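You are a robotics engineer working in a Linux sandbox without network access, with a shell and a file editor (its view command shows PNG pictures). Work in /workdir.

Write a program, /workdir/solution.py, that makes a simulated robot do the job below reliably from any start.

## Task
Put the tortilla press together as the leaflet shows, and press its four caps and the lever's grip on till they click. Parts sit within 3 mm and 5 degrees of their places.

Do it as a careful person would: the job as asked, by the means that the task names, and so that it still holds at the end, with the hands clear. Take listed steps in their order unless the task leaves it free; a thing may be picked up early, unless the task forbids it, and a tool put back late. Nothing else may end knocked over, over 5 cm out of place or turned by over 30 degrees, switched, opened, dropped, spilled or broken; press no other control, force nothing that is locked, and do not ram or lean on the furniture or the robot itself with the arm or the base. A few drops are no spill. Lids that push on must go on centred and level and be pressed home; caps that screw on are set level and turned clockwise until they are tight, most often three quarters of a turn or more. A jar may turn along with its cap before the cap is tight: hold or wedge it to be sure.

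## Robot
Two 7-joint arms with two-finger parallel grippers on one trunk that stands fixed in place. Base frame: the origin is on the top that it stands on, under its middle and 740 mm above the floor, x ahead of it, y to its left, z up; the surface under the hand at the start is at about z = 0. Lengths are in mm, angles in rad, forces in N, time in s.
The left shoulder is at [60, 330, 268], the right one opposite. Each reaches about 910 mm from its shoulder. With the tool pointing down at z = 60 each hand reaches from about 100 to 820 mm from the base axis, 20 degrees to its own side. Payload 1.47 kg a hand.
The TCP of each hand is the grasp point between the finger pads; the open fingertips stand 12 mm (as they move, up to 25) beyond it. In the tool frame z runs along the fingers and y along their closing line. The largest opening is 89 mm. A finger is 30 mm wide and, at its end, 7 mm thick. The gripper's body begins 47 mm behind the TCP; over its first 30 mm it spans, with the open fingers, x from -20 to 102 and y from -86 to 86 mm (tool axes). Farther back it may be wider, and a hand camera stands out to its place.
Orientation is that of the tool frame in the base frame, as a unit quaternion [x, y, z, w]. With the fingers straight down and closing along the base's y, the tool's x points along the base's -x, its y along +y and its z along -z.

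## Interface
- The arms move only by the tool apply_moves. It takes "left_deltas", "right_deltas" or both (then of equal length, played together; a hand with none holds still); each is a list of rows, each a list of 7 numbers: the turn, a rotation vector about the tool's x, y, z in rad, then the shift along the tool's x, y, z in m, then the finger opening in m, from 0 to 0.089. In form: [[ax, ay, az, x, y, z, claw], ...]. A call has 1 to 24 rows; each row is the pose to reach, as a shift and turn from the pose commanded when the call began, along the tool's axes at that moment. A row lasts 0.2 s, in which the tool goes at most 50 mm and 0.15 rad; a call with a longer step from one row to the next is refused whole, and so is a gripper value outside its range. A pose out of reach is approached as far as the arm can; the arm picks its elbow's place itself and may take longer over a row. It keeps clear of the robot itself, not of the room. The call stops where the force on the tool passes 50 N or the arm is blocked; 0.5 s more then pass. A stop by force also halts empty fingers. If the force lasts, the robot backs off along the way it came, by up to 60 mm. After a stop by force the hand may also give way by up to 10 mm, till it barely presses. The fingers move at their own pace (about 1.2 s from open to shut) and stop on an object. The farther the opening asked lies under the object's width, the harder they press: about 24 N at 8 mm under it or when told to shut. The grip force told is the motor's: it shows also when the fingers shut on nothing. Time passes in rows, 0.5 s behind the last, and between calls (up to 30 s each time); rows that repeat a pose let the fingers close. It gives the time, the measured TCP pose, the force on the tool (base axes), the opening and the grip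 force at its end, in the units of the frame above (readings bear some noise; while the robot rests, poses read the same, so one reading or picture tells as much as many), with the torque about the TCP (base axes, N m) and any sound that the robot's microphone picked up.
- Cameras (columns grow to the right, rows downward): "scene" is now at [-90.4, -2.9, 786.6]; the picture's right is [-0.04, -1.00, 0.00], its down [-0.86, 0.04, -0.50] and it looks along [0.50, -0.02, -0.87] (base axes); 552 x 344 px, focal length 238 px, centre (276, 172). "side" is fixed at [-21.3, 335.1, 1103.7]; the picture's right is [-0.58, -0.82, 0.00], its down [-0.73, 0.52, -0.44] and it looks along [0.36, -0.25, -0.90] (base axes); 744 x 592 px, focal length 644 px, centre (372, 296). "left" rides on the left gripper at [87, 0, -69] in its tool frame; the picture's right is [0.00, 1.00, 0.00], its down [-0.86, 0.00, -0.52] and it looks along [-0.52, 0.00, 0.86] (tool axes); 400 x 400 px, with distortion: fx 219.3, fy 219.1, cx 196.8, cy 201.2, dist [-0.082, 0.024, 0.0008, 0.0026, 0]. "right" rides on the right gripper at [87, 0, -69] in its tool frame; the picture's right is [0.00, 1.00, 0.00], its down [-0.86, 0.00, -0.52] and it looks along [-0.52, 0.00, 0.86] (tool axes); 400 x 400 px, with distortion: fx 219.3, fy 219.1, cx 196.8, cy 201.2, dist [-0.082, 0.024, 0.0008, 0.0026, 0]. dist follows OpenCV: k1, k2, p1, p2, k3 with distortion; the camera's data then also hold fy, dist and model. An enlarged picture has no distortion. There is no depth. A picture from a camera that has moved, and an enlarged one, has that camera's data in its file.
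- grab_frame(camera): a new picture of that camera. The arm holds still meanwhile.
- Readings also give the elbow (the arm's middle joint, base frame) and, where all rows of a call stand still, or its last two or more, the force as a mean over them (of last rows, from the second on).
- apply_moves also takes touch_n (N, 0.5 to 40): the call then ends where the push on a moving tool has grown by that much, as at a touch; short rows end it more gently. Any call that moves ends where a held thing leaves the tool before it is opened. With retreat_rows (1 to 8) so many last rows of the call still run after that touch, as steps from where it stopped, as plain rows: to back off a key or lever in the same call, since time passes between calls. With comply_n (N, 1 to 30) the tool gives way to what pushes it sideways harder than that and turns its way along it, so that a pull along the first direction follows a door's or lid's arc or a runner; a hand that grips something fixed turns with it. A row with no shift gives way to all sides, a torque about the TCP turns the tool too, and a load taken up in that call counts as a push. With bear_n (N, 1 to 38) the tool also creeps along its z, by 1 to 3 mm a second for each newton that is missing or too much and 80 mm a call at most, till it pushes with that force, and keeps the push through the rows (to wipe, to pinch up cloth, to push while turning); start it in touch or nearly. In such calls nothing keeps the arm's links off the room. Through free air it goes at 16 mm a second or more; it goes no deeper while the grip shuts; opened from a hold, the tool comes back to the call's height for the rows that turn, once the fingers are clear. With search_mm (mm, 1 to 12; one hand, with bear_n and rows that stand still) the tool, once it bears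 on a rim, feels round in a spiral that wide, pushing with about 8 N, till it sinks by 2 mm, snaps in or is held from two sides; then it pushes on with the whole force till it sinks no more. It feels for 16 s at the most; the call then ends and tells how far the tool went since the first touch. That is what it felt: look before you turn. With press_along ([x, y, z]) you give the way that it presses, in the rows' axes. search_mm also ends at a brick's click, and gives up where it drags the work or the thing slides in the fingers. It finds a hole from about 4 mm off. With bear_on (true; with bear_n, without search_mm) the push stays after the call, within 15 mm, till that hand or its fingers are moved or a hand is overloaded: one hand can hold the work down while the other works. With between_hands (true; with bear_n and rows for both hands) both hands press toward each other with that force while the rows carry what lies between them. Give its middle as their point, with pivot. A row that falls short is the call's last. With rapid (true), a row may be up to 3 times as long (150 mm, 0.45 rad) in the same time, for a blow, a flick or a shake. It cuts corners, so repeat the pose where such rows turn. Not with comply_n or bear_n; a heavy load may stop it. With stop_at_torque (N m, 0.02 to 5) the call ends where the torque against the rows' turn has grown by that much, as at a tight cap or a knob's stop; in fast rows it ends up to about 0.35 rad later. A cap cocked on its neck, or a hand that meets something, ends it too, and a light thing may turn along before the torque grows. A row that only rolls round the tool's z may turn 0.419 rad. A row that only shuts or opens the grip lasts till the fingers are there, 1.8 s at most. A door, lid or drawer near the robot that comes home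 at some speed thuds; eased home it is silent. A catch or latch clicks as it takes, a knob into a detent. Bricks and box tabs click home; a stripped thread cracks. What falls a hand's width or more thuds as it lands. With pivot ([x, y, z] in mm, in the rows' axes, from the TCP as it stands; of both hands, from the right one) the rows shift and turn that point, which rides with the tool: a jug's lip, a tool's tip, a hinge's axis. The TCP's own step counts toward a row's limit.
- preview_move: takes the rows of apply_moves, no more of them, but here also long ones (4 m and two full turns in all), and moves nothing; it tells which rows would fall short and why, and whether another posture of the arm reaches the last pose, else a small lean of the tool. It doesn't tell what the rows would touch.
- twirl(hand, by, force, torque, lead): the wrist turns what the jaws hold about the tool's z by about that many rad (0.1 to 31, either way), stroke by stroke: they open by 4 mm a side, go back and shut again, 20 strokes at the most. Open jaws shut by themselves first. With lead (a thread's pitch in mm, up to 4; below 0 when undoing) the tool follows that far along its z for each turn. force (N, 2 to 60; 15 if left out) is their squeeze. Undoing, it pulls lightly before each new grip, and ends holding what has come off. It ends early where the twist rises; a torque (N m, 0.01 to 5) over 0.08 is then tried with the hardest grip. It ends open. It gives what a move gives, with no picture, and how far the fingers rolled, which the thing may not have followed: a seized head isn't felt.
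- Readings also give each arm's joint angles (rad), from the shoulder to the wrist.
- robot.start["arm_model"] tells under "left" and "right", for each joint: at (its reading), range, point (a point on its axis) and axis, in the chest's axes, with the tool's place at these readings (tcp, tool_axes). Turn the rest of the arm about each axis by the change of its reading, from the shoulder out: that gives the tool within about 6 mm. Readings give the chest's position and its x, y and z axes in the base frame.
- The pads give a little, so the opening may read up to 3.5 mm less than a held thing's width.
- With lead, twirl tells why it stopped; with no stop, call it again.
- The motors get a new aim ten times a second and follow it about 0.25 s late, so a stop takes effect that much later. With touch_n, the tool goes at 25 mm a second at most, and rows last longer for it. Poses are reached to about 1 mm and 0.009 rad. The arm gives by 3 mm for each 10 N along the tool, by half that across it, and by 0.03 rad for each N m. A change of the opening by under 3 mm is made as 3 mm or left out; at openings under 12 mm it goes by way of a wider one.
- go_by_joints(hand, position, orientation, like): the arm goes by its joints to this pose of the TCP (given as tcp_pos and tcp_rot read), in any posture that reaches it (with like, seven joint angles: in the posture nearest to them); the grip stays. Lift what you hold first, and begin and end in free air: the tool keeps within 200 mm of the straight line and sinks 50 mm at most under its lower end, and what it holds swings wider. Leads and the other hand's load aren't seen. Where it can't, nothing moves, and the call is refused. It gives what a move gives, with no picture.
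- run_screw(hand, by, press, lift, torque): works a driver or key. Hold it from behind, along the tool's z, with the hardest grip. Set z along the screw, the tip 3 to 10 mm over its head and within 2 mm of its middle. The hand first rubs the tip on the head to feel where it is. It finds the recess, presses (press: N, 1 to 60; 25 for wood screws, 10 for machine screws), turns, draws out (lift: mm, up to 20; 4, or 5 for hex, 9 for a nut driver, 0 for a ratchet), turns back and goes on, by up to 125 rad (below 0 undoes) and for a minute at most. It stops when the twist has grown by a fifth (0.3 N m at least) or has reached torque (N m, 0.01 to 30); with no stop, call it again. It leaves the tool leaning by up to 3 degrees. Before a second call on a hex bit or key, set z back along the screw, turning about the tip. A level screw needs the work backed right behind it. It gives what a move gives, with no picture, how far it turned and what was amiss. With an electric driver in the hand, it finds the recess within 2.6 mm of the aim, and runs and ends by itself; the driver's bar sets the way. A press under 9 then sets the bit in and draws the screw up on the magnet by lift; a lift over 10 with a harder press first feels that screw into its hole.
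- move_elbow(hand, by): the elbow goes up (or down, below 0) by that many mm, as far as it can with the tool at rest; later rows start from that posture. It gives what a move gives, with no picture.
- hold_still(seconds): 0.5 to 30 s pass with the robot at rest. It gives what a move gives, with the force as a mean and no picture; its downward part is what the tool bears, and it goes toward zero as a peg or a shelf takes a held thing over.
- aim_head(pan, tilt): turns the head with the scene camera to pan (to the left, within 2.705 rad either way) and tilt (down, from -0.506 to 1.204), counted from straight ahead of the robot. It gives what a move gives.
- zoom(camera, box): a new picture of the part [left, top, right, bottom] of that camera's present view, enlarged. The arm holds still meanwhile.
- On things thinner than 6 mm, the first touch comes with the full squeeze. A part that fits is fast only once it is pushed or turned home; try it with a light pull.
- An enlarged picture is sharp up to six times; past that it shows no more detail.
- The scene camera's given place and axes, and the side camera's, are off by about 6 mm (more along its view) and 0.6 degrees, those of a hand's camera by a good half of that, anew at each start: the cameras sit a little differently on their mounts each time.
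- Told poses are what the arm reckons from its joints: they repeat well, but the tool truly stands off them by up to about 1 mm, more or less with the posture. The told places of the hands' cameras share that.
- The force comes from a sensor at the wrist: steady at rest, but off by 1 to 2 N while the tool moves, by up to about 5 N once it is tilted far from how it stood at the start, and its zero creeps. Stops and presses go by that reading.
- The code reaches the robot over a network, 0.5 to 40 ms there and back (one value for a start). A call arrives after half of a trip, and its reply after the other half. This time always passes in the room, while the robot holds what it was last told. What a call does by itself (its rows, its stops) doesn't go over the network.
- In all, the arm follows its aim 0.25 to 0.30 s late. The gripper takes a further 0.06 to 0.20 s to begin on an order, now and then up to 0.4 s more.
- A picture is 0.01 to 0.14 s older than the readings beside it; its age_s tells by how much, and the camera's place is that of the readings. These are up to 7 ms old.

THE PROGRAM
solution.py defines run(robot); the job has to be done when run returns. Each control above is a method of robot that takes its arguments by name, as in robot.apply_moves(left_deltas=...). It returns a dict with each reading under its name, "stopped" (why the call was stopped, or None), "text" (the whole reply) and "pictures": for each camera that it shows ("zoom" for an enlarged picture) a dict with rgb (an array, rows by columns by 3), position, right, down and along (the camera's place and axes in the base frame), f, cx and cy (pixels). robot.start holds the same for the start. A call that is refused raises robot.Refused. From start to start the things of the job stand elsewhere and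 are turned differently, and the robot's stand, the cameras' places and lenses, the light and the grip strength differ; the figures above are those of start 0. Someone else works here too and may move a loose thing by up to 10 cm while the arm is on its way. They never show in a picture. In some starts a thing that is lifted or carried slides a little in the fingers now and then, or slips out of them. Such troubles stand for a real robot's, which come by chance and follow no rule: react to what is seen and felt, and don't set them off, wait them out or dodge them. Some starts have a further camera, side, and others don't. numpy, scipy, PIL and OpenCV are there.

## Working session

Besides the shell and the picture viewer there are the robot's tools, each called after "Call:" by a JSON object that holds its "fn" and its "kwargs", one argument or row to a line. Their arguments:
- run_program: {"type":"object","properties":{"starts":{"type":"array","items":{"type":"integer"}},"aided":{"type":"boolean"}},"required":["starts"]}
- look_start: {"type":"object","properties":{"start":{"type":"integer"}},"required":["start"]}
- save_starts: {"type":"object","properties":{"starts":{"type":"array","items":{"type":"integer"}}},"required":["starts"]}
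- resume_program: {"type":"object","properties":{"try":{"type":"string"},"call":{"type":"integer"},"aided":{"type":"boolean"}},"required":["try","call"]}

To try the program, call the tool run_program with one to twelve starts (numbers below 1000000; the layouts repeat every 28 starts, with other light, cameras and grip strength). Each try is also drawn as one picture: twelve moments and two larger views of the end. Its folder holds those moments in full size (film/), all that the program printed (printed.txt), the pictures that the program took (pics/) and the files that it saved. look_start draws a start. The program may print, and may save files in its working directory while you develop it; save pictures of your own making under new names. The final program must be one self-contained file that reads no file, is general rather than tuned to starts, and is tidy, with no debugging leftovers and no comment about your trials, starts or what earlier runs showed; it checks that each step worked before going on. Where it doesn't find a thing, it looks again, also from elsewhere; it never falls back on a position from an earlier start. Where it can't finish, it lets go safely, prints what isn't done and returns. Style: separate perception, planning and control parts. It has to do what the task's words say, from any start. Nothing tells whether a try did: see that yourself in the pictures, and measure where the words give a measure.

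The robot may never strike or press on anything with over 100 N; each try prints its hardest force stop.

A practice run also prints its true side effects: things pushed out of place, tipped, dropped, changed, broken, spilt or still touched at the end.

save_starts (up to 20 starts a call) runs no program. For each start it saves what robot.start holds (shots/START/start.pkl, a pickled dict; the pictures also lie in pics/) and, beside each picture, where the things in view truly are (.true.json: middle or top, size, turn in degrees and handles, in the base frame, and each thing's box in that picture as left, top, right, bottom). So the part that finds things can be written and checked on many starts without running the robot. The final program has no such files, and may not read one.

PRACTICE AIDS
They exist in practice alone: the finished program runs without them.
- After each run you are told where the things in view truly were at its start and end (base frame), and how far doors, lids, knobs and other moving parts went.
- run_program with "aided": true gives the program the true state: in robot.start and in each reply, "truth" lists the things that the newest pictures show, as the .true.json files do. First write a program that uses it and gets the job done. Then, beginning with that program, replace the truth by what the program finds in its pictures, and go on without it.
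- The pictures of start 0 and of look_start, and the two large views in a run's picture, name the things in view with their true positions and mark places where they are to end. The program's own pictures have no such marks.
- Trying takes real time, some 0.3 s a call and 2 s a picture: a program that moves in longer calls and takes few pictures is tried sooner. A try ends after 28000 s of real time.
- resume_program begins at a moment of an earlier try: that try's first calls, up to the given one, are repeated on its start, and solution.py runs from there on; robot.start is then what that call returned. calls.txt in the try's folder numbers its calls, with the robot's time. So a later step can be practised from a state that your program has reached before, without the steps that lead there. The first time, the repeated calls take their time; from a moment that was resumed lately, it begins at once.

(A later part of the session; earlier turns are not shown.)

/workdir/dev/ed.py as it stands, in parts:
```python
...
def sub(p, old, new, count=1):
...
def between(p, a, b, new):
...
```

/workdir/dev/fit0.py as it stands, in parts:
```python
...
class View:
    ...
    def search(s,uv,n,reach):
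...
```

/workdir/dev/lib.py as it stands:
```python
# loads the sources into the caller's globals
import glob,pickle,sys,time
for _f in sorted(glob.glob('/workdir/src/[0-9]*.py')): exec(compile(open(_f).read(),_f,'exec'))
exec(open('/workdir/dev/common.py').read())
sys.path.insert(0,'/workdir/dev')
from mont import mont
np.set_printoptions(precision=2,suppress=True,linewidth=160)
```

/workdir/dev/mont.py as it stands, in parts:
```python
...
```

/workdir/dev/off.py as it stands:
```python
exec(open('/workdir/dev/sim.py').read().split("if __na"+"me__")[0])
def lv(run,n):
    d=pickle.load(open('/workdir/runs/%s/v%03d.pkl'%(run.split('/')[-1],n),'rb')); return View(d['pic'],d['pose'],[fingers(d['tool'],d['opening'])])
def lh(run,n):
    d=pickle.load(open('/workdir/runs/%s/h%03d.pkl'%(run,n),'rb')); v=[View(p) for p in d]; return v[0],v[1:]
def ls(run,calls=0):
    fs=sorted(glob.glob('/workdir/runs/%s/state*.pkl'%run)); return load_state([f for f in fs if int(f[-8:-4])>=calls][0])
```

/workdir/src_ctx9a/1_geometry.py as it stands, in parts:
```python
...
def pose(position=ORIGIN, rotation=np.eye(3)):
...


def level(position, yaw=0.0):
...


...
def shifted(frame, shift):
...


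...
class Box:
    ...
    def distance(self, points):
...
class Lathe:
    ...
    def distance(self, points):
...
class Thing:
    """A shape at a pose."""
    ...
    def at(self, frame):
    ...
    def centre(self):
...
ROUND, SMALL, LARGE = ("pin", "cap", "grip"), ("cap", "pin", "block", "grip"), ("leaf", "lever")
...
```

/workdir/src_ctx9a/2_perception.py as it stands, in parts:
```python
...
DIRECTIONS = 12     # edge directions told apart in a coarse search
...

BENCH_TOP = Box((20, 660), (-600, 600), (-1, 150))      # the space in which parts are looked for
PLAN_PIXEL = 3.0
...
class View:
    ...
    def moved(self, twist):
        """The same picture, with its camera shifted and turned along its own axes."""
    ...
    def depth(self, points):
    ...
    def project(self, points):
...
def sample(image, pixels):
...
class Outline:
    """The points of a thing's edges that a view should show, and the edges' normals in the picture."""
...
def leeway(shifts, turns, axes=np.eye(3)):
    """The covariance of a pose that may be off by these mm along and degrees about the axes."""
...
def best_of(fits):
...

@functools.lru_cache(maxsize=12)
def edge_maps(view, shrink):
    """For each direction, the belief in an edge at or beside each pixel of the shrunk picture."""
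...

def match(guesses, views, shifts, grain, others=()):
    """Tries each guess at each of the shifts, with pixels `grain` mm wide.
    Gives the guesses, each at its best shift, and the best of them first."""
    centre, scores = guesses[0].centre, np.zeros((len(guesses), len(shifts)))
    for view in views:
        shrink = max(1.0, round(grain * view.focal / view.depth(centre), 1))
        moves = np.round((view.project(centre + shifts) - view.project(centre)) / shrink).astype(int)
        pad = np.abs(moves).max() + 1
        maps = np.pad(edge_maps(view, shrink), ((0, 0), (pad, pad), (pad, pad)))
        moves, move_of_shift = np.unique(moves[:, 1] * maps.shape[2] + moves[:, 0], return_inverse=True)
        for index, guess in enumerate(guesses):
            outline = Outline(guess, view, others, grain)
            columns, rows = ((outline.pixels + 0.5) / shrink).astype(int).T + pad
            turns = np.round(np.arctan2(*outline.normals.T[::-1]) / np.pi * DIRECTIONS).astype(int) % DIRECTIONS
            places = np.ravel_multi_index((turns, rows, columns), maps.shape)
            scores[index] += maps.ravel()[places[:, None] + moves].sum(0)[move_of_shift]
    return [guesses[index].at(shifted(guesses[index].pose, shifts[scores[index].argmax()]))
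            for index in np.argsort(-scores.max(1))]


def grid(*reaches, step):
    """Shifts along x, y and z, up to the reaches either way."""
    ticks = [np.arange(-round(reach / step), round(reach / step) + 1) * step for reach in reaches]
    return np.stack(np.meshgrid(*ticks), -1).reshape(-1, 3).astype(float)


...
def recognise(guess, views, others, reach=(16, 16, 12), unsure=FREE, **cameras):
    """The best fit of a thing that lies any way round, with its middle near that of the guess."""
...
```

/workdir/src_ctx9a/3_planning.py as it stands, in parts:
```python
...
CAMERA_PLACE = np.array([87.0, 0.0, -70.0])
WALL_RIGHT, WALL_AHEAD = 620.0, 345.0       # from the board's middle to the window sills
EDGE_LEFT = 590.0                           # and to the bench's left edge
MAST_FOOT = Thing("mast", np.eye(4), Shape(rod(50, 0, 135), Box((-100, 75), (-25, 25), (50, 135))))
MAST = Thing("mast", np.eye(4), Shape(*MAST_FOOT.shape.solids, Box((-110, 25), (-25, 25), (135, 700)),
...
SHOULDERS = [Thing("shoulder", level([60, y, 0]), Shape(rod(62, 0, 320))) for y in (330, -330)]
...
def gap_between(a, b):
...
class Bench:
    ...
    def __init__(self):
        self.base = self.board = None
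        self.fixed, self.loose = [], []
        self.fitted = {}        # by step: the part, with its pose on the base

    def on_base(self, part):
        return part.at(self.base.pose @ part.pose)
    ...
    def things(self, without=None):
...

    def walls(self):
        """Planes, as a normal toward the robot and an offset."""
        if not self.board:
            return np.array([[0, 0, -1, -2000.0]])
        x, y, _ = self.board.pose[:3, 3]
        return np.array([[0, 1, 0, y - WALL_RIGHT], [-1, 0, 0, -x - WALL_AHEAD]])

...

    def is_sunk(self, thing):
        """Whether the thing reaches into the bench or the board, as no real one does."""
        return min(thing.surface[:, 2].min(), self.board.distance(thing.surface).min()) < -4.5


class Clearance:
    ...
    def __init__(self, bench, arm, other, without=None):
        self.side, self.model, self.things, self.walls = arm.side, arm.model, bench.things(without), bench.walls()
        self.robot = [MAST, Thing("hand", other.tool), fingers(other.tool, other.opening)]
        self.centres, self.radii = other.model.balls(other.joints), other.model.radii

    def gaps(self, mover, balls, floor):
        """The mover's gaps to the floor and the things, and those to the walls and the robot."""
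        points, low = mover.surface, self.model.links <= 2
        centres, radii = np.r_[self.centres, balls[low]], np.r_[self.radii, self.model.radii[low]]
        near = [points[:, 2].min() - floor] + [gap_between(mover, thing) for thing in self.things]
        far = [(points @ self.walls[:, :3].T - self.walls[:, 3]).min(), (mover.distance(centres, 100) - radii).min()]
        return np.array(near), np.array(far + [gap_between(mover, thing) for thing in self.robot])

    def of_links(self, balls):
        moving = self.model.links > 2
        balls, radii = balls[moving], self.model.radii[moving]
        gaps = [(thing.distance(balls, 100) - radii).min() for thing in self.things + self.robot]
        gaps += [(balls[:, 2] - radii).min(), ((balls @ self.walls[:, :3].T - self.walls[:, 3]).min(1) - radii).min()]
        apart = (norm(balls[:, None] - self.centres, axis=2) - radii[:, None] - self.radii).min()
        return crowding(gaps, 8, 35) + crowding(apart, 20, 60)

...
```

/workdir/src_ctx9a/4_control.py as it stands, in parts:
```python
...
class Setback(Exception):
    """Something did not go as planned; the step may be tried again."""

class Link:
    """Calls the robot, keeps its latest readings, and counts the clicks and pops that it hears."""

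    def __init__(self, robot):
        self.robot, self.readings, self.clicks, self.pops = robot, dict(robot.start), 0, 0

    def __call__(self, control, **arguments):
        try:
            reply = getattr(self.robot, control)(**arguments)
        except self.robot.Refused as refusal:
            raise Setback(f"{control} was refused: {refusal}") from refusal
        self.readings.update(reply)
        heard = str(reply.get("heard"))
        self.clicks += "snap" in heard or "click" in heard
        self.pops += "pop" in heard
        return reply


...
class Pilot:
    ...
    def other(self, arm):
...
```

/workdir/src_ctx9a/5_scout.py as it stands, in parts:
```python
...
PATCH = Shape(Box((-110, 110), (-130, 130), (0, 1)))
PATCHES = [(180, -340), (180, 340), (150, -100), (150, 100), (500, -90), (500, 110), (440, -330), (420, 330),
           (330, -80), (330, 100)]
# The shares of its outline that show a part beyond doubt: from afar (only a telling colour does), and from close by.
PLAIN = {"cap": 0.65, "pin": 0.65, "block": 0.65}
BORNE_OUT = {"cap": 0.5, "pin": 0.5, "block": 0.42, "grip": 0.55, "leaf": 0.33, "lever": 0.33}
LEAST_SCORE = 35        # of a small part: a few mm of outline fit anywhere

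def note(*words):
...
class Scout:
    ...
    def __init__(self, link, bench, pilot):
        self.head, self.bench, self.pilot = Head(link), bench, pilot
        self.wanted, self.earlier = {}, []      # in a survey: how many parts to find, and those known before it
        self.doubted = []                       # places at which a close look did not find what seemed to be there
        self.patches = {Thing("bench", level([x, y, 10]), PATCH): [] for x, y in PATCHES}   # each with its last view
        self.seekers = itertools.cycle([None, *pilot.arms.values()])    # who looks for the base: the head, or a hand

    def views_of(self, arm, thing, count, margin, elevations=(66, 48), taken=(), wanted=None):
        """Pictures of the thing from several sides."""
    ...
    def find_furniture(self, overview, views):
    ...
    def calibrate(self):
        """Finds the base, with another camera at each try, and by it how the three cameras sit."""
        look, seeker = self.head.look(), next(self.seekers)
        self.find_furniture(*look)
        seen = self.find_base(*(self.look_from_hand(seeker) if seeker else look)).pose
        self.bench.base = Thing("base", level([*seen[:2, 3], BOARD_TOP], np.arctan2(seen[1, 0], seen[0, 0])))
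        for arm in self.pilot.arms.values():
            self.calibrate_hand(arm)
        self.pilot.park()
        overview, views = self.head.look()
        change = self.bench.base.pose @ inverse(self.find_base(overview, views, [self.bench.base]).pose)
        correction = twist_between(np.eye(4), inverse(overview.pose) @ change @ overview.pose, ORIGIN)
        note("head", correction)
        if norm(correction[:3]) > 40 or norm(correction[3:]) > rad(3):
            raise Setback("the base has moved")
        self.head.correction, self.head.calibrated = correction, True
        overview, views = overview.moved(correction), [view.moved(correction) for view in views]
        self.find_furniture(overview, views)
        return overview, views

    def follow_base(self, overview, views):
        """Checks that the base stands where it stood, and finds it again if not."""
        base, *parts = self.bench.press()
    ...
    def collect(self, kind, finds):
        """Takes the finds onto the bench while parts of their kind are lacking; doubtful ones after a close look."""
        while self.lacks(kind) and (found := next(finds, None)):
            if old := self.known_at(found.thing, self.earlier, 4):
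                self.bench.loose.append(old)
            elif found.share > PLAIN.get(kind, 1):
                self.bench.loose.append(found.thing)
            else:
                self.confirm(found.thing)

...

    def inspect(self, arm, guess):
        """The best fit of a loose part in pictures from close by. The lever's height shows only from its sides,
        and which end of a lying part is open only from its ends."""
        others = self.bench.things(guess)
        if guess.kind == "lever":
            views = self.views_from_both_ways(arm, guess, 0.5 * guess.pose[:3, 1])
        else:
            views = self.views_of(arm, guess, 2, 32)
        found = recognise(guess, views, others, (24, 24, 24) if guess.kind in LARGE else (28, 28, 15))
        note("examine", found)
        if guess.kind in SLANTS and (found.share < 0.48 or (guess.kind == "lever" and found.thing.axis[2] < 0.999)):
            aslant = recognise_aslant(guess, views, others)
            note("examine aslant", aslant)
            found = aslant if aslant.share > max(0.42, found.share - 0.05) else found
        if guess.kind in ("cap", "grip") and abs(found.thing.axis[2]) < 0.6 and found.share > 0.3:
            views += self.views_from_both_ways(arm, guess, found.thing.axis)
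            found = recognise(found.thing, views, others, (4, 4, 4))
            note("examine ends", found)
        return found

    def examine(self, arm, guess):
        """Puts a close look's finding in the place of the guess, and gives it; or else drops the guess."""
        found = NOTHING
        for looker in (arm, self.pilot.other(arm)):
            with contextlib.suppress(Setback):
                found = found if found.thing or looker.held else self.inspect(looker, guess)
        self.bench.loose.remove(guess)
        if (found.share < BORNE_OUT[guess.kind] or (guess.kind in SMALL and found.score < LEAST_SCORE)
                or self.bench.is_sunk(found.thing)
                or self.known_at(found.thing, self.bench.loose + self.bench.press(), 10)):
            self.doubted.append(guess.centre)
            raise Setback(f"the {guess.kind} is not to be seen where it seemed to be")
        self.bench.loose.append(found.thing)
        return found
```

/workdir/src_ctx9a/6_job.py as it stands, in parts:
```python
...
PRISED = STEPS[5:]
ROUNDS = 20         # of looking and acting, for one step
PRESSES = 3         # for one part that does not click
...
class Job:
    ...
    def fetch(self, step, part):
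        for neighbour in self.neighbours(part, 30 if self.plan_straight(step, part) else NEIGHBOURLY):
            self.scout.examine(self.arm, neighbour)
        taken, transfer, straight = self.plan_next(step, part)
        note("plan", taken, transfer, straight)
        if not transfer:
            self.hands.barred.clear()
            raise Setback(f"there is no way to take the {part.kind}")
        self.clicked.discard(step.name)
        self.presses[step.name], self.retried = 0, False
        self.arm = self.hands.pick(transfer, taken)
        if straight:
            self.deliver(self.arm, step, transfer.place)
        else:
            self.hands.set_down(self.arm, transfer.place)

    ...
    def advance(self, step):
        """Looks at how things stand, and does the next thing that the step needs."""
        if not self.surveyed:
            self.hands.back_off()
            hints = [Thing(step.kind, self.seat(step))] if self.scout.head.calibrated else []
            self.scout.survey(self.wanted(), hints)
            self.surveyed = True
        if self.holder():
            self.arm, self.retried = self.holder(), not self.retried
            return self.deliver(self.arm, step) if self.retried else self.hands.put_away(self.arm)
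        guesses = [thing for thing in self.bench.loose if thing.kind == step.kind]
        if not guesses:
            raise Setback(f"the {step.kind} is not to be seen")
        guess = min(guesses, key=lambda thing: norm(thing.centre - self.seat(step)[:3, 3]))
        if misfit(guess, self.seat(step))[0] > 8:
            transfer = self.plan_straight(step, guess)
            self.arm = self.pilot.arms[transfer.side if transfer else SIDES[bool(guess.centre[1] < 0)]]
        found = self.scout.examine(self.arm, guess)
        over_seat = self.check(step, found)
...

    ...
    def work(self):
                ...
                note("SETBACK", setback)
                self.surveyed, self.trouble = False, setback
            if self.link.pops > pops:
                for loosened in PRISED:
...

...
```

```bash
cd /workdir && cat src/1_geometry.py
```

```text
"""Puts the tortilla press together as its leaflet shows.

Sections: geometry, perception, planning, control and the job itself.
Lengths are in mm, angles in rad, forces in N; poses are 4 x 4 matrices in the base frame.
"""
import collections
import contextlib
import copy
import functools
import itertools
import types

import cv2
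import numpy as np
from scipy.linalg import block_diag
from scipy.spatial.transform import Rotation

# ======================================================================================
# Geometry: poses, solids and the shapes of the parts
# ======================================================================================

X, Y, Z = np.eye(3)
ORIGIN = np.zeros(3)
rad = np.radians
norm = np.linalg.norm


def rot(vector):
    return cv2.Rodrigues(np.asarray(vector, float))[0]


def rotvec(matrix):
    return Rotation.from_matrix(matrix).as_rotvec()


def unit(vector):
    return vector / norm(vector, axis=-1, keepdims=True)


def angle(a, b):
    return float(np.arccos(np.clip(unit(a) @ unit(b), -1, 1)))


def heading(yaw):
    return np.array([np.cos(yaw), np.sin(yaw), 0.0])


def circle(count):
    return np.arange(count) * 2 * np.pi / count


def pose(position=ORIGIN, rotation=np.eye(3)):
    result = np.eye(4)
    result[:3, :3], result[:3, 3] = rotation, position
    return result


def level(position, yaw=0.0):
    return pose(position, rot(Z * yaw))


def inverse(frame):
    return pose(-frame[:3, :3].T @ frame[:3, 3], frame[:3, :3].T)


def carry(frame, points):
    """Points given in the frame, told in the frame's parent."""
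    return np.asarray(points) @ frame[:3, :3].T + frame[:3, 3]


def shifted(frame, shift):
    return pose(frame[:3, 3] + shift, frame[:3, :3])


def turned(frame, turn, pivot):
    rotation = rot(turn)
    return pose(pivot + rotation @ (frame[:3, 3] - pivot), rotation @ frame[:3, :3])


def between(start, end, share):
    turn = rotvec(end[:3, :3] @ start[:3, :3].T)
    return pose(start[:3, 3] + share * (end[:3, 3] - start[:3, 3]), rot(share * turn) @ start[:3, :3])


def swing(a, b):
    """The shortest turn that takes direction a to direction b."""
    axis = np.cross(a, b)
    if norm(axis) < 1e-9:
        axis = np.cross(a, X if abs(a[0]) < 0.9 else Y)
    return unit(axis) * angle(a, b)


def pointing_down(yaw=0.0, pitch=0.0):
    """A tool orientation; its camera looks toward yaw, and pitch leans the tool that way."""
    return rot(Z * yaw) @ rot(Y * pitch) @ np.diag([-1.0, 1.0, -1.0])


def spread(low, high, step):
    count = max(1, int(round((high - low) / step)))
    return low + (np.arange(count) + 0.5) * (high - low) / count


def slab_span(low, high, start, rays):
    rays = np.where(np.abs(rays) < 1e-9, 1e-9, rays)
    a, b = (low - start) / rays, (high - start) / rays
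    return np.minimum(a, b), np.maximum(a, b)


def signed_distance(excess):
    return norm(np.maximum(excess, 0), axis=1) + np.minimum(excess.max(1), 0)


class Box:
    """A cuboid, given by its ranges along x, y and z."""

    def __init__(self, *ranges):
        self.low, self.high = np.sort(np.array(ranges, float), axis=1).T

    def distance(self, points):
        return signed_distance(np.maximum(self.low - points, points - self.high))

    def span(self, eye, rays, margin):
        """Where rays from the eye enter and leave the solid, in units of their length."""
        enter, leave = slab_span(self.low - margin, self.high + margin, eye, rays)
        return enter.max(1), leave.min(1)

    def surface(self, step):
        ticks = [np.linspace(a, b, 1 + int(np.ceil((b - a) / step))) for a, b in zip(self.low, self.high)]
        points = np.array(list(itertools.product(*ticks)))
        return points[self.distance(points) > -1e-6]

    def edges(self, eye, step):
        """Points on the edges that face the eye, and the edges' directions there."""
        sides = np.array([self.low, self.high])
        facing = np.array([eye < self.low, eye > self.high])
        for along, a, b in itertools.product(range(3), (0, 1), (0, 1)):
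            i, j = (along + 1) % 3, (along + 2) % 3
            if facing[a, i] or facing[b, j]:
                ticks = spread(self.low[along], self.high[along], step)
                points = np.empty((len(ticks), 3))
                points[:, along], points[:, i], points[:, j] = ticks, sides[a, i], sides[b, j]
                yield points, np.broadcast_to(np.eye(3)[along], points.shape)


class Lathe:
    """A convex body of revolution. Its profile lists (radius, height) from the bottom up;
    the rings named in soft are rounded and show only in outline."""

    def __init__(self, profile, at=ORIGIN, axis=Z, soft=()):
        self.radii, self.heights = np.array(profile, float).T
        self.radius, self.soft = self.radii.max(), soft
        self.frame = pose(at, rot(swing(Z, axis)))
        self.into = inverse(self.frame)
        corners = carry(self.frame, [[-self.radius, -self.radius, self.heights[0]],
                                     [self.radius, self.radius, self.heights[-1]]])
        self.low, self.high = corners.min(0), corners.max(0)

    def distance(self, points):
        x, y, z = carry(self.into, points).T
        along = np.maximum(self.heights[0] - z, z - self.heights[-1])
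        return signed_distance(np.c_[np.hypot(x, y) - self.radius, along])

    def span(self, eye, rays, margin):
        eye, rays = carry(self.into, eye), rays @ self.frame[:3, :3]
        if self.heights[-1] - self.heights[0] < 1e-6:
            return np.ones(len(rays)), np.zeros(len(rays))
        a, b = (rays[:, :2] ** 2).sum(1) + 1e-12, rays[:, :2] @ eye[:2]
        square = b * b - a * (eye[:2] @ eye[:2] - (self.radius + margin) ** 2)
        root = np.sqrt(np.maximum(square, 0))
        enter, leave = slab_span(self.heights[0] - margin, self.heights[-1] + margin, eye[2], rays[:, 2])
        return np.maximum(enter, (-b - root) / a), np.where(square > 0, np.minimum(leave, (root - b) / a), -1)

    def surface(self, step):
        low, high = self.heights[0], self.heights[-1]
        turns = circle(max(12, int(2 * np.pi * self.radius / step)))
        return carry(self.frame, [heading(turn) * self.radius + Z * height for turn in turns
                                  for height in np.linspace(low, high, 1 + int(np.ceil((high - low) / step)))])

    def edges(self, eye, step):
        for points, directions in self.own_edges(carry(self.into, eye), step):
            yield carry(self.frame, points), directions @ self.frame[:3, :3].T

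    def own_edges(self, eye, step):
        radii, heights = self.radii, self.heights
        wider, higher = np.diff(radii), np.diff(heights)
        limit = higher * radii[:-1] + wider * (eye[2] - heights[:-1])
        turns = circle(max(12, int(2 * np.pi * self.radius / step)))
        outward = np.c_[np.cos(turns), np.sin(turns), 0 * turns]
        facing = np.pad(higher[:, None] * (outward @ eye) > limit[:, None], ((1, 1), (0, 0)))
        for ring in np.flatnonzero(radii):
            below, above = facing[ring], facing[ring + 1]
            seen = outward[below != above if ring in self.soft else below | above]
            yield seen * radii[ring] + Z * heights[ring], np.c_[-seen[:, 1], seen[:, 0], seen[:, 2]]
        for band in np.flatnonzero(higher > 2):
            cosine = limit[band] / (higher[band] * np.hypot(*eye[:2]) + 1e-9)
            for side in (-1, 1) if abs(cosine) < 1 else ():
                out = heading(np.arctan2(eye[1], eye[0]) + side * np.arccos(cosine))
                line = out * wider[band] + Z * higher[band]
                points = out * radii[band] + Z * heights[band] + spread(0, 1, step / norm(line))[:, None] * line
                yield points, np.broadcast_to(unit(line), points.shape)


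def rod(radius, low, high, chamfer=0.0, **placing):
    top = [(radius, high - chamfer), (radius - chamfer, high)] if chamfer else [(radius, high)]
    return Lathe([(0, low), (radius, low), *top, (0, high)], soft=(2,) if chamfer else (), **placing)


def bore(radius, at=ORIGIN, axis=Z):
    """The rim of a hole that opens toward axis."""
    return Lathe([(radius, 0), (0, 0)], at, axis)


class Shape:
    """A rigid body made of solids."""

    def __init__(self, *solids):
        self.solids = solids
        self.low = np.min([solid.low for solid in solids], axis=0)
        self.high = np.max([solid.high for solid in solids], axis=0)
        self.bounds = Box(*zip(self.low, self.high))
        self.centre, self.radius = (self.low + self.high) / 2, norm(self.high - self.low) / 2

    def surface(self):
        return np.vstack([solid.surface(max(4.0, self.radius / 12)) for solid in self.solids])


def blocked(solid, eye, points, margin):
    enter, leave = solid.span(eye, points - eye, margin)
    return (enter < leave) & (enter < 1) & (leave > 0)


class Thing:
    """A shape at a pose."""

    def __init__(self, kind, frame, shape=None):
        self.kind, self.pose, self.shape = kind, frame, shape or SHAPES[kind]

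    def at(self, frame):
        return Thing(self.kind, frame, self.shape)

    @property
    def centre(self):
        return carry(self.pose, self.shape.centre)

    @property
    def axis(self):
        return self.pose[:3, 2]

    @property
    def surface(self):
        return carry(self.pose, self.shape.surface)

    def distance(self, points, within=40.0):
        """Signed distances of the points; those over `within` may come out too small."""
        own = carry(inverse(self.pose), points)
        result = self.shape.bounds.distance(own)
        near = result < within
        if near.any():
            result[near] = np.min([solid.distance(own[near]) for solid in self.shape.solids], axis=0)
        return result

    def hides(self, eye, points, margin=-0.2):
        into = inverse(self.pose)
        eye, points = carry(into, eye), carry(into, points)
        if not blocked(self.shape.bounds, eye, points, margin).any():
            return np.zeros(len(points), bool)
        return np.any([blocked(solid, eye, points, margin) for solid in self.shape.solids], axis=0)


# Places on the base, whose origin lies under the middle of its plate, x toward the tall posts.
SHORT_POSTS = [np.array([-103.0, y, 66.0]) for y in (40, -40)]
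TALL_POSTS = [np.array([110.0, y, 98.0]) for y in (30, -30)]
PIN_HOLE = np.array([85.0, 0.0, 30.0])
LEVER_PEG = np.array([-230.0, 0.0, 14.0])
BOARD_TOP = 12.0

SHAPES = {
    "base": Shape(Box((-130, 135), (-85, 85), (3, 30)), Lathe([(0, 30), (72, 30), (71.1, 42), (0, 42)]),
                  bore(4.5, PIN_HOLE),
                  *[rod(12, 30, top[2], 1.4, at=top * [1, 1, 0]) for top in SHORT_POSTS + TALL_POSTS]),
    "leaf": Shape(rod(71.8, 1, 5.3), Box((-109.9, -60.2), (-26.2, 26.2), (0, 8)), Box((70, 92.2), (-9.8, 9.8), (1, 6)),
                  rod(3.5, -50.3, 50.3, at=(-103, 0, 4), axis=Y),
                  *[Box((-44.5, 44.5), (12.3 * side, 15.6 * side), (5.3, 17.6)) for side in (-1, 1)],
                  *[Box((41.3 * side, 44.5 * side), (-12.3, 12.3), (5.3, 17.6)) for side in (-1, 1)]),
    "lever": Shape(Box((-244.7, 8.8), (-10.65, 10.65), (0.7, 13)), Box((-6.7, 6.7), (-16.1, 16.1), (0.7, 13)),
                   rod(3.5, -41, 41, at=(0, 0, 7), axis=Y), rod(3.9, 13, 31.5, 1, at=LEVER_PEG * [1, 1, 0])),
    "block": Shape(Box((-39.8, 39.8), (-10.8, 10.8), (-10.8, 10.8))),
    "pin": Shape(Lathe([(0, 0), (3, 0), (4, 1.5), (4, 13)]), rod(8, 13, 27, 1)),
    "cap": Shape(Lathe([(0, 0), (15.5, 0), (15.5, 12.4), (13, 14), (0, 14)], soft=(3,)), bore(13.35, axis=-Z)),
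    "grip": Shape(Lathe([(0, 0), (13.7, 0), (16, 3), (16, 30), (14.1, 34), (11, 36), (0, 36)], soft=(2, 3, 4, 5)),
                  bore(5.1, axis=-Z)),
    "board": Shape(Box((-160, 160), (-300, 300), (0, BOARD_TOP))),
    "stands": Shape(Box((-130, -100), (-298, -268), (BOARD_TOP, 28)),
                    *[Box((x - 3.5, x + 3.5), (-230, -194), (BOARD_TOP, 20)) for x in (-50, 100)]),
    "leaflet": Shape(Box((0, 1), (-210, 210), (0, 306))),
    "hand": Shape(Box((-27, 27), (-52, 52), (-90, -49)), Box((-37, 37), (-52, 52), (-150, -90)),
                  Box((78, 112), (-13, 13), (-101, -67)), Box((37, 85), (-6, 6), (-130, -90)),
                  Box((-57, -32), (-15, 15), (-124, -84))),
}
LEAFLET_LEAN = rad(30)
ROUND, SMALL, LARGE = ("pin", "cap", "grip"), ("cap", "pin", "block", "grip"), ("leaf", "lever")


def fingertip(opening):
    """How far the fingertips stand beyond the TCP."""
    return float(np.interp(opening, (0, 20, 40, 60, 89), (25, 25, 23.5, 20.5, 12)))


@functools.lru_cache(maxsize=None)
def finger_shape(opening):
    """The fingers and their links in the tool frame, for a whole number of mm of opening."""
    tip, inner = fingertip(opening), opening / 2
    elbow = np.interp(opening, (0, 20, 40, 60, 89), (52, 62, 71, 78, 87))
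    return Shape(*[solid for side in (-1, 1) for solid in (
        Box((-15, 15), side * (inner + np.array([0, 7])), (tip - 40, tip)),
        Box((-8.5, 8.5), side * (inner + np.array([7, 14])), (tip - 45, tip - 9)),
        Box((-14, 14), side * np.array([min(inner, 22) + 4, inner + 18]), (-60, tip - 42)),
        Box((-7, 7), side * np.array([inner + 18, inner + 34]), (-70, tip - 52)),
        Box((-7, 7), side * np.array([inner + 30, elbow]), (-90, tip - 63)))])


def fingers(tool, opening):
    return Thing("fingers", tool, finger_shape(int(round(opening))))
```

```bash
cd /workdir && ls shots/*/pics/000_side.png | wc -l; python dev/mont.py -c 2 -s 0.85 -g 0.6 shots/14/pics/000_side.png shots/1/pics/000_side.png; grep -c . dev/tab.txt; grep "press board" dev/tab.txt | awk '{print $3,$4,$5,$9,$10}' | sort | uniq -c
```

```text
28
363
      1 [293.0, -77.0, 14.0] -89.0 0
      1 [301.0, 101.0, 14.0] -90.0 0
      1 [302.0, 42.0, 14.0] -90.0 0
      1 [302.0, 92.0, 14.0] -90.0 0
      1 [345.0, -41.0, 14.0] -90.0 0
      1 [348.0, 13.0, 14.0] -90.0 0
      1 [349.0, -5.0, 14.0] -89.0 0
      1 [349.0, 100.0, 14.0] -90.0 0
      2 [352.0, -108.0, 14.0] -90.0 0
      2 [352.0, -58.0, 14.0] -90.0 0
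      7 [352.0, -8.0, 14.0] -90.0 0
      4 [352.0, 42.0, 14.0] -90.0 0
      5 [352.0, 92.0, 14.0] -90.0 0
```

View /workdir/dev/v.png

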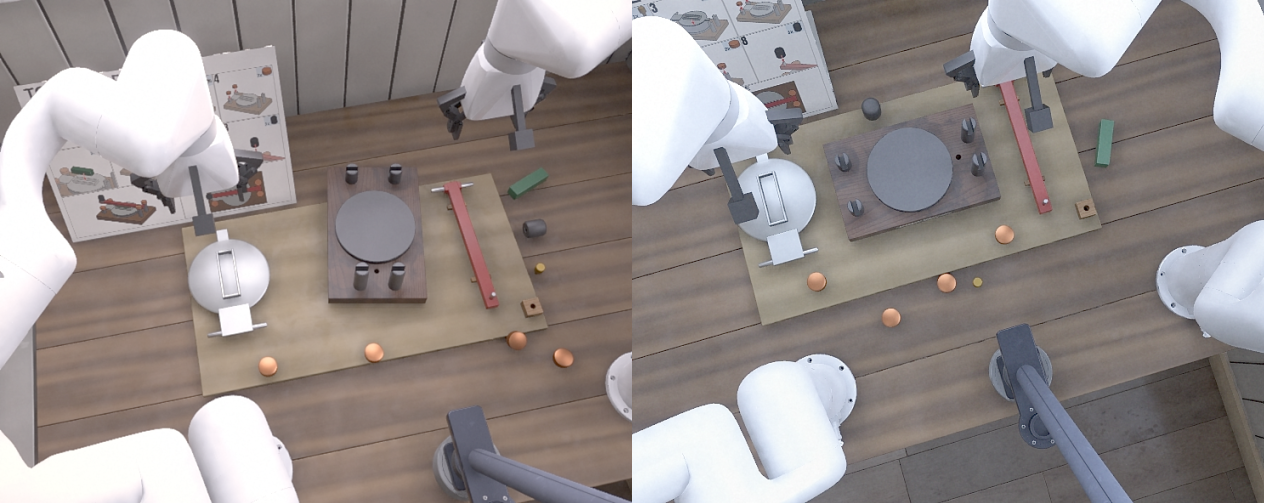

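```bash
cd /workdir && ls runs/037_start*/h00[12].pkl | head -20 | tr '\n' ' '; cat > dev/w2.py <<'E'
exec(open('/workdir/dev/off.py').read())
ims=[]
for run in sys.argv[1:]:
    job=ls(run); b=job.bench.board.centre
    whole,t=lh(run,2); whole=whole
    xs=np.arange(450,-480,-2.5); ys=np.arange(700,-760,-2.5)
    XX,YY=np.meshgrid(xs,ys,indexing='ij'); P=np.stack([XX+b[0],YY+b[1],0*XX],-1)
    im=sample(whole.moved(job.scout.head.correction).rgb,whole.moved(job.scout.head.correction).project(P))
    im=(255*(np.clip(im,0,255)/255.)**0.55).astype('u1')[:,:,::-1].copy()
    for y in (-670,-620,590): c=int((700-y)/2.5); im[::4,c]=(0,255,0)
    for x in (385,345,-400): r=int((450-x)/2.5); im[r,::4]=(0,255,0)
    print(run,b); ims.append(im)
cv2.imwrite('/workdir/dev/v.png',np.vstack([np.hstack(ims[:2]),np.hstack(ims[2:])]))
E
python dev/w2.py 037_start142 037_start168 037_start182 037_start177
```

```text
runs/037_start142/h001.pkl runs/037_start142/h002.pkl runs/037_start168/h001.pkl runs/037_start168/h002.pkl runs/037_start172/h001.pkl runs/037_start172/h002.pkl runs/037_start176/h001.pkl runs/037_start176/h002.pkl runs/037_start177/h001.pkl runs/037_start177/h002.pkl runs/037_start182/h001.pkl runs/037_start182/h002.pkl runs/037_start186/h001.pkl runs/037_start186/h002.pkl runs/037_start190/h001.pkl runs/037_start190/h002.pkl 037_start142 [301.8   42.8    4.53]
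037_start168 [352.17  -7.46   5.43]
037_start182 [351.18  93.14   5.54]
037_start177 [344.63 -41.06   5.52]
```

View /workdir/dev/v.png

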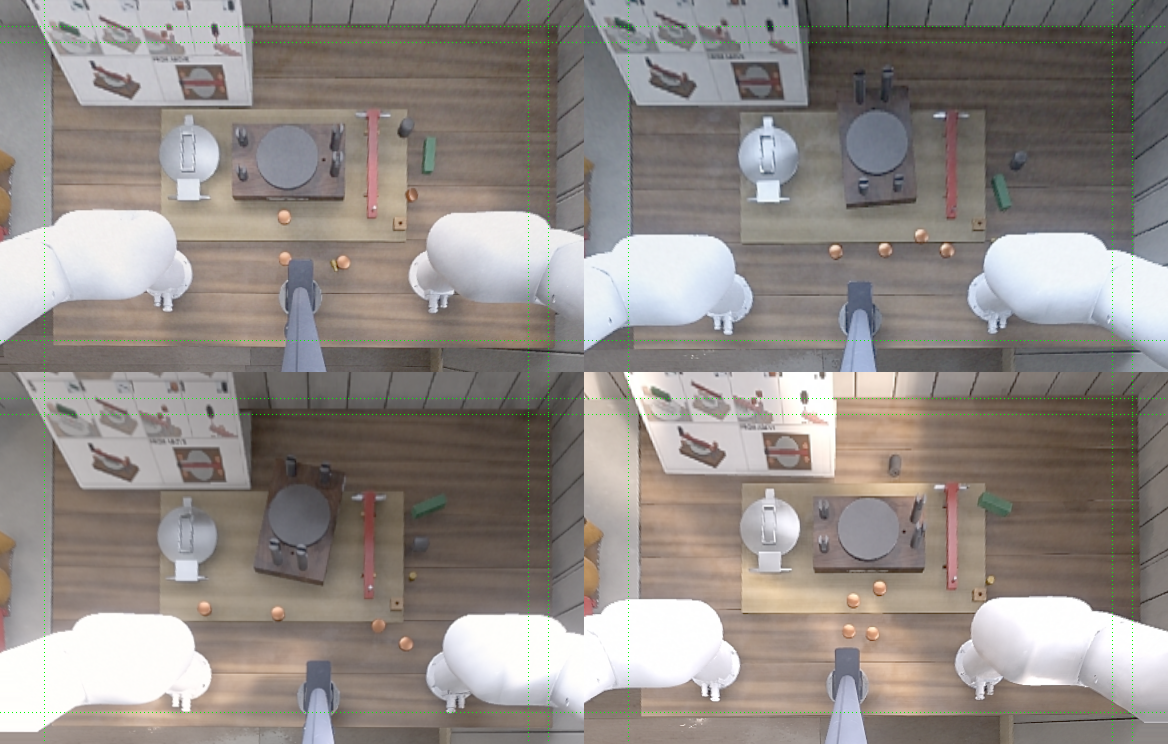

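```bash
cd /workdir && cat dev/ed.py; python - <<'E'
import glob,re,collections,numpy as np
rej=collections.defaultdict(list)
for f in sorted(glob.glob('runs/0[23][0-9]_*/log.txt')):
    if int(f[5:8])<29: continue
    T=open(f).read(); L=T.split('\n')
    a=len(re.findall(r'SETBACK the \w+ is not to be seen\n',T)); b=T.count('no way to take')
    if a+b: print(f[5:-8],a,b,[l for l in L if ' END ' in l][-1:][0][-70:] if ' END ' in T else '')
    for l in L:
        m=re.search(r' examine \[(\w+) c\[([^\]]*)\].* sh ([\d.]+) sc (-?\d+)',l)
        if m and m[1] in ('cap','pin','grip','block') and float(m[3])<0.6: rej[m[1]].append(float(m[3]))
for k,v in rej.items(): print(k,len(v),np.histogram(v,np.arange(0,0.61,0.05))[0])
E
grep -h " END " runs/037_*/log.txt | cut -c1-80
```

```text
P,L,C,S,J,G=['/workdir/src/%s.py'%n for n in ('2_perception','3_planning','4_control','5_scout','6_job','1_geometry')]
def sub(p, old, new, count=1):
    s=open(p).read(); assert old in s, (p, old[:60]); open(p,'w').write(s.replace(old,new,count))
def between(p, a, b, new):
    s=open(p).read(); i=s.index(a); j=s.index(b,i) if b else len(s); open(p,'w').write(s[:i]+new+s[j:])
029_start97 4 0 en'), 'leaf': 'not begun', 'cap 1 on the short posts': 'not cpu 152.81
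033_start141 0 9 
033_start154 10 0 
034_start142 0 1 
036_start142 0 19 he pin'), 'leaf': 'not begun', 'cap 1 on the short posts': cpu 2531.81
block 3 [0 0 0 0 0 1 0 1 0 0 0 1]
grip 19 [0 0 0 0 1 1 1 4 3 6 3 0]
pin 7 [0 0 0 0 1 0 0 1 0 2 2 1]
cap 1 [0 0 0 0 0 0 0 0 1 0 0 0]
t1179 c755 v111 END {} cpu 244.84
t781 c532 v78 END {} cpu 116.93
t1228 c853 v141 END {} cpu 230.00
t755 c492 v73 END {} cpu 106.66
t1026 c690 v112 END {} cpu 159.31
t1059 c719 v104 END {} cpu 174.77
t938 c632 v96 END {} cpu 132.63
t908 c605 v91 END {} cpu 138.58
```

```bash
cd /workdir && python - <<'E'
import glob,re,collections,numpy as np
good=collections.defaultdict(list)
for f in sorted(glob.glob('runs/0[23][0-9]_*/log.txt')):
    if int(f[5:8])<29: continue
    for l in open(f):
        m=re.search(r' examine \[(\w+) c\[([^\]]*)\].* sh ([\d.]+) sc (-?\d+)',l)
        if m and m[1] in ('cap','pin','grip','block'):
            good[m[1]].append(float(m[3]))
            if m[1]=='grip' and float(m[3])<0.66: print(f[5:-8],l.split()[2],np.round(np.array(m[2].split(),float)).astype(int),m[3],m[4],end=' | ')
print()
for k,v in good.items(): print(k,len(v),np.histogram(v,np.arange(0.4,1.01,0.05))[0])
E
cat dev/raw.py
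```

```text
029_start110 v84 [296 -87  80] 0.45 18 | 029_start110 v88 [177 435  -2] 0.38 -10 | 029_start110 v92 [ 214 -471  -17] 0.45 18 | 029_start110 v96 [305 -32 134] 0.52 36 | 029_start110 v112 [ 85 550  -3] 0.34 -21 | 029_start110 v115 [294 -97  70] 0.54 35 | 033_start141 v40 [498 116  30] 0.65 80 | 033_start141 v45 [322 255  36] 0.48 33 | 033_start141 v49 [531 215  40] 0.46 15 | 033_start141 v51 [456 301  18] 0.36 -7 | 033_start141 v129 [498 116  30] 0.65 82 | 035_start141 v25 [604 194   0] 0.39 -5 | 037_start172 v100 [170 574   4] 0.29 -37 | 037_start172 v102 [ 216 -500   37] 0.44 13 | 037_start172 v106 [205 588  29] 0.41 4 | 037_start172 v110 [442 461  31] 0.53 49 | 037_start172 v114 [509 488   4] 0.38 -9 | 037_start172 v118 [524 -48  46] 0.23 -35 | 037_start172 v120 [400 -10 105] 0.46 23 | 037_start177 v20 [336 551  21] 0.45 22 | 037_start177 v50 [330 607  28] 0.40 -0 | 
pin 171 [ 0  2  2  1  3  6 14 10 24 57 48  2]
grip 149 [ 3  6  3  0  0 19 10 11 13 30 26 21]
cap 297 [  1   0   0   0   0   0   1   1   1   5 103 185]
block 74 [ 0  0  0  1  0  2  7 18 20 19  5  0]
exec(open('/workdir/dev/lib.py').read())
ims=[cv2.resize((255*(pickle.load(open('/workdir/runs/%s/v%03d.pkl'%(sys.argv[1],int(n)),'rb'))['pic']['rgb'][:,:,::-1]/255)**.8).astype('u1'),(320,320),interpolation=cv2.INTER_AREA) for n in sys.argv[2:]]
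mont(ims,'/workdir/dev/v.png',cols=4)
```

```bash
cd /workdir && cat > /tmp/e1.py <<'E'
exec(open('/workdir/dev/ed.py').read())
# memory
between(P,'def match(','def grid(','''def shift_scorer(view, centre, shifts, grain, others):
    """A function that scores a guess about the centre at each of the shifts, by the view's edges under its outline."""
    shrink = max(1.0, round(grain * view.focal / view.depth(centre), 1))
    moves = np.round((view.project(centre + shifts) - view.project(centre)) / shrink).astype(int)
    pad = np.abs(moves).max() + 1
    maps = np.pad(edge_maps(view, shrink), ((0, 0), (pad, pad), (pad, pad)))
    moves, move_of_shift = np.unique(moves[:, 1] * maps.shape[2] + moves[:, 0], return_inverse=True)

    def scores(guess):
        outline = Outline(guess, view, others, grain)
        columns, rows = ((outline.pixels + 0.5) / shrink).astype(int).T + pad
        turns = np.round(np.arctan2(*outline.normals.T[::-1]) / np.pi * DIRECTIONS).astype(int) % DIRECTIONS
        places = np.ravel_multi_index((turns, rows, columns), maps.shape)
        return maps.ravel()[places[:, None] + moves].sum(0)[move_of_shift]
    return scores


def match(guesses, views, shifts, grain, others=()):
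    """Tries each guess at each of the shifts, with pixels `grain` mm wide.
    Gives the guesses, each at its best shift, and the best of them first."""
    scorers, placed = [shift_scorer(view, guesses[0].centre, shifts, grain, others) for view in views], []
    for guess in guesses:
        scores = sum((scorer(guess) for scorer in scorers), np.zeros(len(shifts)))
        placed.append((scores.max(), guess.at(shifted(guess.pose, shifts[scores.argmax()]))))
    return [guess for _, guess in sorted(placed, key=lambda pair: -pair[0])]


''')
sub(P,'@functools.lru_cache(maxsize=12)\ndef edge_maps','@functools.lru_cache(maxsize=6)\ndef edge_maps')
sub(G,'("cap", "pin", "block", "grip"), ("leaf"','("block", "cap", "pin", "grip"), ("leaf"')
# walls
sub(L,'''WALL_RIGHT, WALL_AHEAD = 620.0, 345.0       # from the board's middle to the window sills
EDGE_LEFT = 590.0                           # and to the bench's left edge
''','''SILL_RIGHT, SILL_AHEAD = 620.0, 345.0       # from the board's middle to the window sills
EDGE_LEFT = 590.0                           # and to the bench's left edge
UNDER_SILLS, MOST_RECESS = 380.0, 70.0      # up to this height the walls lie back from the sills, by so much at most
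''')
sub(L,'''        self.fitted = {}        # by step: the part, with its pose on the base
''','''        self.fitted = {}                # by step: the part, with its pose on the base
        self.recesses = np.zeros(2)     # how far parts have shown the walls to lie back from the sills
''')
between(L,'    def walls(self):','    def is_sunk(','''    def to_sills(self, points):
        """How far each point lies before the plane of the sill to the right, and before that of the one ahead."""
        x, y, _ = self.board.pose[:3, 3] if self.board else (2000, -2000, 0)
        return np.c_[points[:, 1] - y + SILL_RIGHT, x + SILL_AHEAD - points[:, 0]]

    def to_walls(self, points):
        sills = self.to_sills(points)
        return np.minimum(sills + self.recesses, np.maximum(sills, UNDER_SILLS - points[:, 2:])).min(1)

    def add(self, part):
        """Takes a part that has been seen from close by onto the bench. Where it lies, there is no wall."""
        self.loose.append(part)
        self.recesses = np.clip(4 - self.to_sills(part.surface).min(0), self.recesses, MOST_RECESS)

    def is_within(self, place):
        """Whether a part may lie at this place."""
        return (place[0] > BENCH_TOP.low[0] and place[1] < self.board.centre[1] + EDGE_LEFT
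                and place[2] < BENCH_TOP.high[2] and self.to_sills(place[None]).min() > -MOST_RECESS
                and min(own.distance(place[None])[0] for own in SHOULDERS) > 0)

''')
sub(L,'''        self.side, self.model, self.things, self.walls = arm.side, arm.model, bench.things(without), bench.walls()
''','''        self.side, self.model, self.things, self.to_walls = arm.side, arm.model, bench.things(without), bench.to_walls
''')
sub(L,'''"""The mover's gaps to the floor and the things, and those to the walls and the robot."""''','''"""The mover's gaps to the floor, the walls and the things, and those to the robot."""''')
between(L,'        near = [points[:, 2].min() - floor]','    def of_links','''        room = [points[:, 2].min() - floor, self.to_walls(points).min()]
        links = [(mover.distance(centres, 100) - radii).min()]
        return (np.array(room + [gap_between(mover, thing) for thing in self.things]),
                np.array(links + [gap_between(mover, thing) for thing in self.robot]))

''')
sub(L,'((balls @ self.walls[:, :3].T - self.walls[:, 3]).min(1) - radii).min()]','(self.to_walls(balls) - radii).min()]')
sub(P,"# the space in which parts are looked for","# the space in which the large things are looked for")
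# search
sub(S,'''           (330, -80), (330, 100)]
''','''           (330, -80), (330, 100)]
OUTSKIRTS = [(-90, -570), (190, -570), (270, -310), (0, 460)]       # more patches, from the board's middle
''')
sub(S,'"grip": 0.55,','"grip": 0.6,')
sub(S,'''        self.patches = {Thing("bench", level([x, y, 10]), PATCH): [] for x, y in PATCHES}   # each with its last view
''','''        self.patches = {}                       # the stretches of the bench to search, each with its last view
''')
sub(S,'''        self.find_furniture(overview, views)
        return overview, views
''','''        self.find_furniture(overview, views)
        places = [*PATCHES, *(self.bench.board.centre[:2] + OUTSKIRTS)]
        self.patches = {Thing("bench", level([x, y, 10]), PATCH): [] for x, y in places}
        return overview, views
''')
sub(S,'''        note("examine", found)
''','''        note("examine", found)
        if guess.kind in SMALL and found.share < BORNE_OUT[guess.kind]:
            found = self.look_round(arm, guess, views) or found
            views = views if found.share < BORNE_OUT[guess.kind] else list(found.views)
''')
sub(S,'''    def inspect(self, arm, guess):''','''    def look_round(self, arm, guess, views):
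        """Where just one of the views shows the part plainly, something unknown may hide it in the other.
        Gives the fit in that view and one from a further side, if the two show it beyond doubt."""
        others, reach = self.bench.things(guess), (28, 28, 15)
        alone = [recognise(guess, [view], others, (28, 28, 4), leeway((10, 10, 2), 20)) for view in views]
        view, found = max(zip(views, alone), key=lambda pair: pair[1].score)
        note("alone", found)
        if found.share < CERTAIN:
            return None
        further = self.views_of(arm, found.thing, 2, 32, taken=views)
        found = best_of(recognise(found.thing, [view, other], others, reach) for other in further)
        note("look round", found)
        return found if found.share > CERTAIN else None

    def inspect(self, arm, guess):''')
sub(S,'''LEAST_SCORE = 35 ''','''CERTAIN = 0.65          # the share that is asked of the best few among many views
LEAST_SCORE = 35 ''')
sub(S,'''                or self.bench.is_sunk(found.thing)
''','''                or self.bench.is_sunk(found.thing) or not self.bench.is_within(found.thing.centre)
''')
sub(S,'''        self.bench.loose.append(found.thing)
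        return found
''','''        self.bench.add(found.thing)
        return found
''')
# dead ends
sub(C,'''class Link:''','''class DeadEnd(Setback):
    """A setback that another try is not likely to get past."""


class Link:''')
sub(J,'raise Setback(f"there is no way to take the {part.kind}")','raise DeadEnd(f"there is no way to take the {part.kind}")')
sub(J,'raise Setback(f"the {step.kind} is not to be seen")','raise DeadEnd(f"the {step.kind} is not to be seen")')
sub(J,'ROUNDS = 20         # of looking and acting, for one step','ROUNDS = 24         # of looking and acting, for one step; one that comes to a dead end counts four times')
sub(J,'''                self.surveyed, self.trouble = False, setback
''','''                self.surveyed, self.trouble = False, str(setback)
                rounds[step.name] += 3 * isinstance(setback, DeadEnd)
''')
E
python /tmp/e1.py && grep -n "walls\|WALL_" src/*.py dev/*.py | grep -v "^dev/final\|^dev/walls\|state_lit" | cut -c1-170; cat dev/lib.py; cat dev/common.py | head -50; cat dev/t7.py
```

```text
src/3_planning.py:13:UNDER_SILLS, MOST_RECESS = 380.0, 70.0      # up to this height the walls lie back from the sills, by so much at most
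src/3_planning.py:122:        self.recesses = np.zeros(2)     # how far parts have shown the walls to lie back from the sills
src/3_planning.py:155:    def to_walls(self, points):
src/3_planning.py:179:        self.side, self.model, self.things, self.to_walls = arm.side, arm.model, bench.things(without), bench.to_walls
src/3_planning.py:184:        """The mover's gaps to the floor, the walls and the things, and those to the robot."""
src/3_planning.py:187:        room = [points[:, 2].min() - floor, self.to_walls(points).min()]
src/3_planning.py:196:        gaps += [(balls[:, 2] - radii).min(), (self.to_walls(balls) - radii).min()]
dev/t4.py:8:    w=((B @ c.walls[:, :3].T - c.walls[:, 3]).min(1) - r).min()
dev/t4.py:19:    job=setup(n); a=job.arms['right']; c=Clearance(job.bench,a,job.other(a)); b=a.model.balls(a.joints); print(n,(b[:,1]-a.model.radii).min()-c.walls[0,3],c.
dev/t7.py:8:        g={t.kind:(t.distance(b,100)-r).min() for t in c.things+c.robot}; g['wall']=((b@c.walls[:,:3].T-c.walls[:,3]).min(1)-r).min(); g['floor']=(b[:,2]-r).m
# loads the sources into the caller's globals
import glob,pickle,sys,time
for _f in sorted(glob.glob('/workdir/src/[0-9]*.py')): exec(compile(open(_f).read(),_f,'exec'))
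exec(open('/workdir/dev/common.py').read())
sys.path.insert(0,'/workdir/dev')
from mont import mont
np.set_printoptions(precision=2,suppress=True,linewidth=160)
KIND={'press base':'base','thickness pin':'pin','press leaf':'leaf','wear block':'block','press lever':'lever','post cap':'cap','lever grip':'grip','press board':'board','leaflet':'leaflet'}
def from_truth(t):
    k=KIND[t['name']]; c=np.array(t['centre'],float); yaw=rad(t['yaw']); sh=SHAPES[k]
    if k=='leaflet':
        return Thing(k,pose([c[0]-96,c[1],0],rot(Y*LEAFLET_LEAN)))
    if k=='board': return Thing(k,level(c*[1,1,0],yaw+np.pi/2))
    R=rot(Z*yaw); m=sh.centre.copy()
    if k=='base': m[2]=49
    return Thing(k,pose(c-R@m,R))
def tell(t):
    R=t.pose[:3,:3]; return '%s c%s yaw %.1f tilt %.1f@%.0f'%(t.kind,t.centre.round(1),np.degrees(np.arctan2(R[1,0],R[0,0])),np.degrees(angle(R[:,2],Z)),np.degrees(np.arctan2(R[1,2],R[0,2])))
def draw(view,things,others=(),gamma=.7,scale=1):
    im=(255*(view.rgb[:,:,::-1]/255)**gamma).astype('u1'); im=np.ascontiguousarray(cv2.resize(im,None,fx=scale,fy=scale,interpolation=cv2.INTER_AREA if scale<1 else cv2.INTER_CUBIC))
    for t in things:
        o=Outline(t,view,[x for x in others if x is not t]); m,b=o.find_edges(.9)
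        for (u,v),g in zip((o.pixels+.5)*scale,b*np.exp(-(m/.6)**4)): cv2.circle(im,(int(u),int(v)),0,(0,255,0) if g>.5 else (255,0,255),-1)
    return im
exec(open('/workdir/dev/sim.py').read().split("if __name__")[0]); cv2.setNumThreads(1)
def why(c,tool,opening,held=None):
    q=c.model.solve(tool)
    if q is None: return 'IK'
    B=c.model.balls(q)
    if c.of_links(B)==np.inf:
        mv=c.model.links>2; b,r=B[mv],c.model.radii[mv]
        g={t.kind:(t.distance(b,100)-r).min() for t in c.things+c.robot}; g['wall']=((b@c.walls[:,:3].T-c.walls[:,3]).min(1)-r).min(); g['floor']=(b[:,2]-r).min()
        k=min(g,key=g.get); return 'L-'+(k if g[k]<8 else 'arm')
    for m,least in ((Thing('hand',tool),5),(fingers(tool,opening),1))+(((held.at(tool@held.pose),1),) if held else ()):
        near,far=c.gaps(m,B,0)
        if near.min()<least: return m.kind[0]+'-'+(['floor']+[t.kind for t in c.things])[near.argmin()]
        if far.min()<10: return m.kind[0]+'-'+['wall','arms','mast','ohand','ofing'][far.argmin()]
    return None
def report(job,part):
    for G,(side,arm) in itertools.product(grasps_of(part.kind,False),job.pilot.arms.items()):
        c=job.pilot.clearance(arm,part); cnt=collections.Counter(); ok=[]
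        for fr in same_looking(part):
            cost=G.costs+G.rate(fr,part.surface[:,2].min(),MOST_LEAN); o=np.argsort(cost); o=o[np.isfinite(cost[o])]
            seen=set()
            for i in o:
                T=fr@G.tools[i]; key=int(G.turns[i])
                if key in seen: continue
                seen.add(key)
                for d in (0,20,55,110):
                    w=why(c,shifted(T,d*outward(T)),G.width+7)
                    if w: cnt['%s@%d'%(w,d)]+=1; break
                else: ok.append((key,round(np.degrees(angle(T[:3,2],-Z))),round(c.of_approach(T,G.width+7),1)))
        print(side,cnt.most_common(7),'OK',sorted(ok,key=lambda o:o[1])[:8])
if __name__=='__main__':
    for n in sys.argv[2:]:
        job=setup(int(n)) if n.isdigit() else load_state(n); part=[t for t in job.bench.loose if t.kind==sys.argv[1]][0]; print(n,tell(part),np.round(free_spots(job.bench,job.clearances(part),part))); report(job,part)
```

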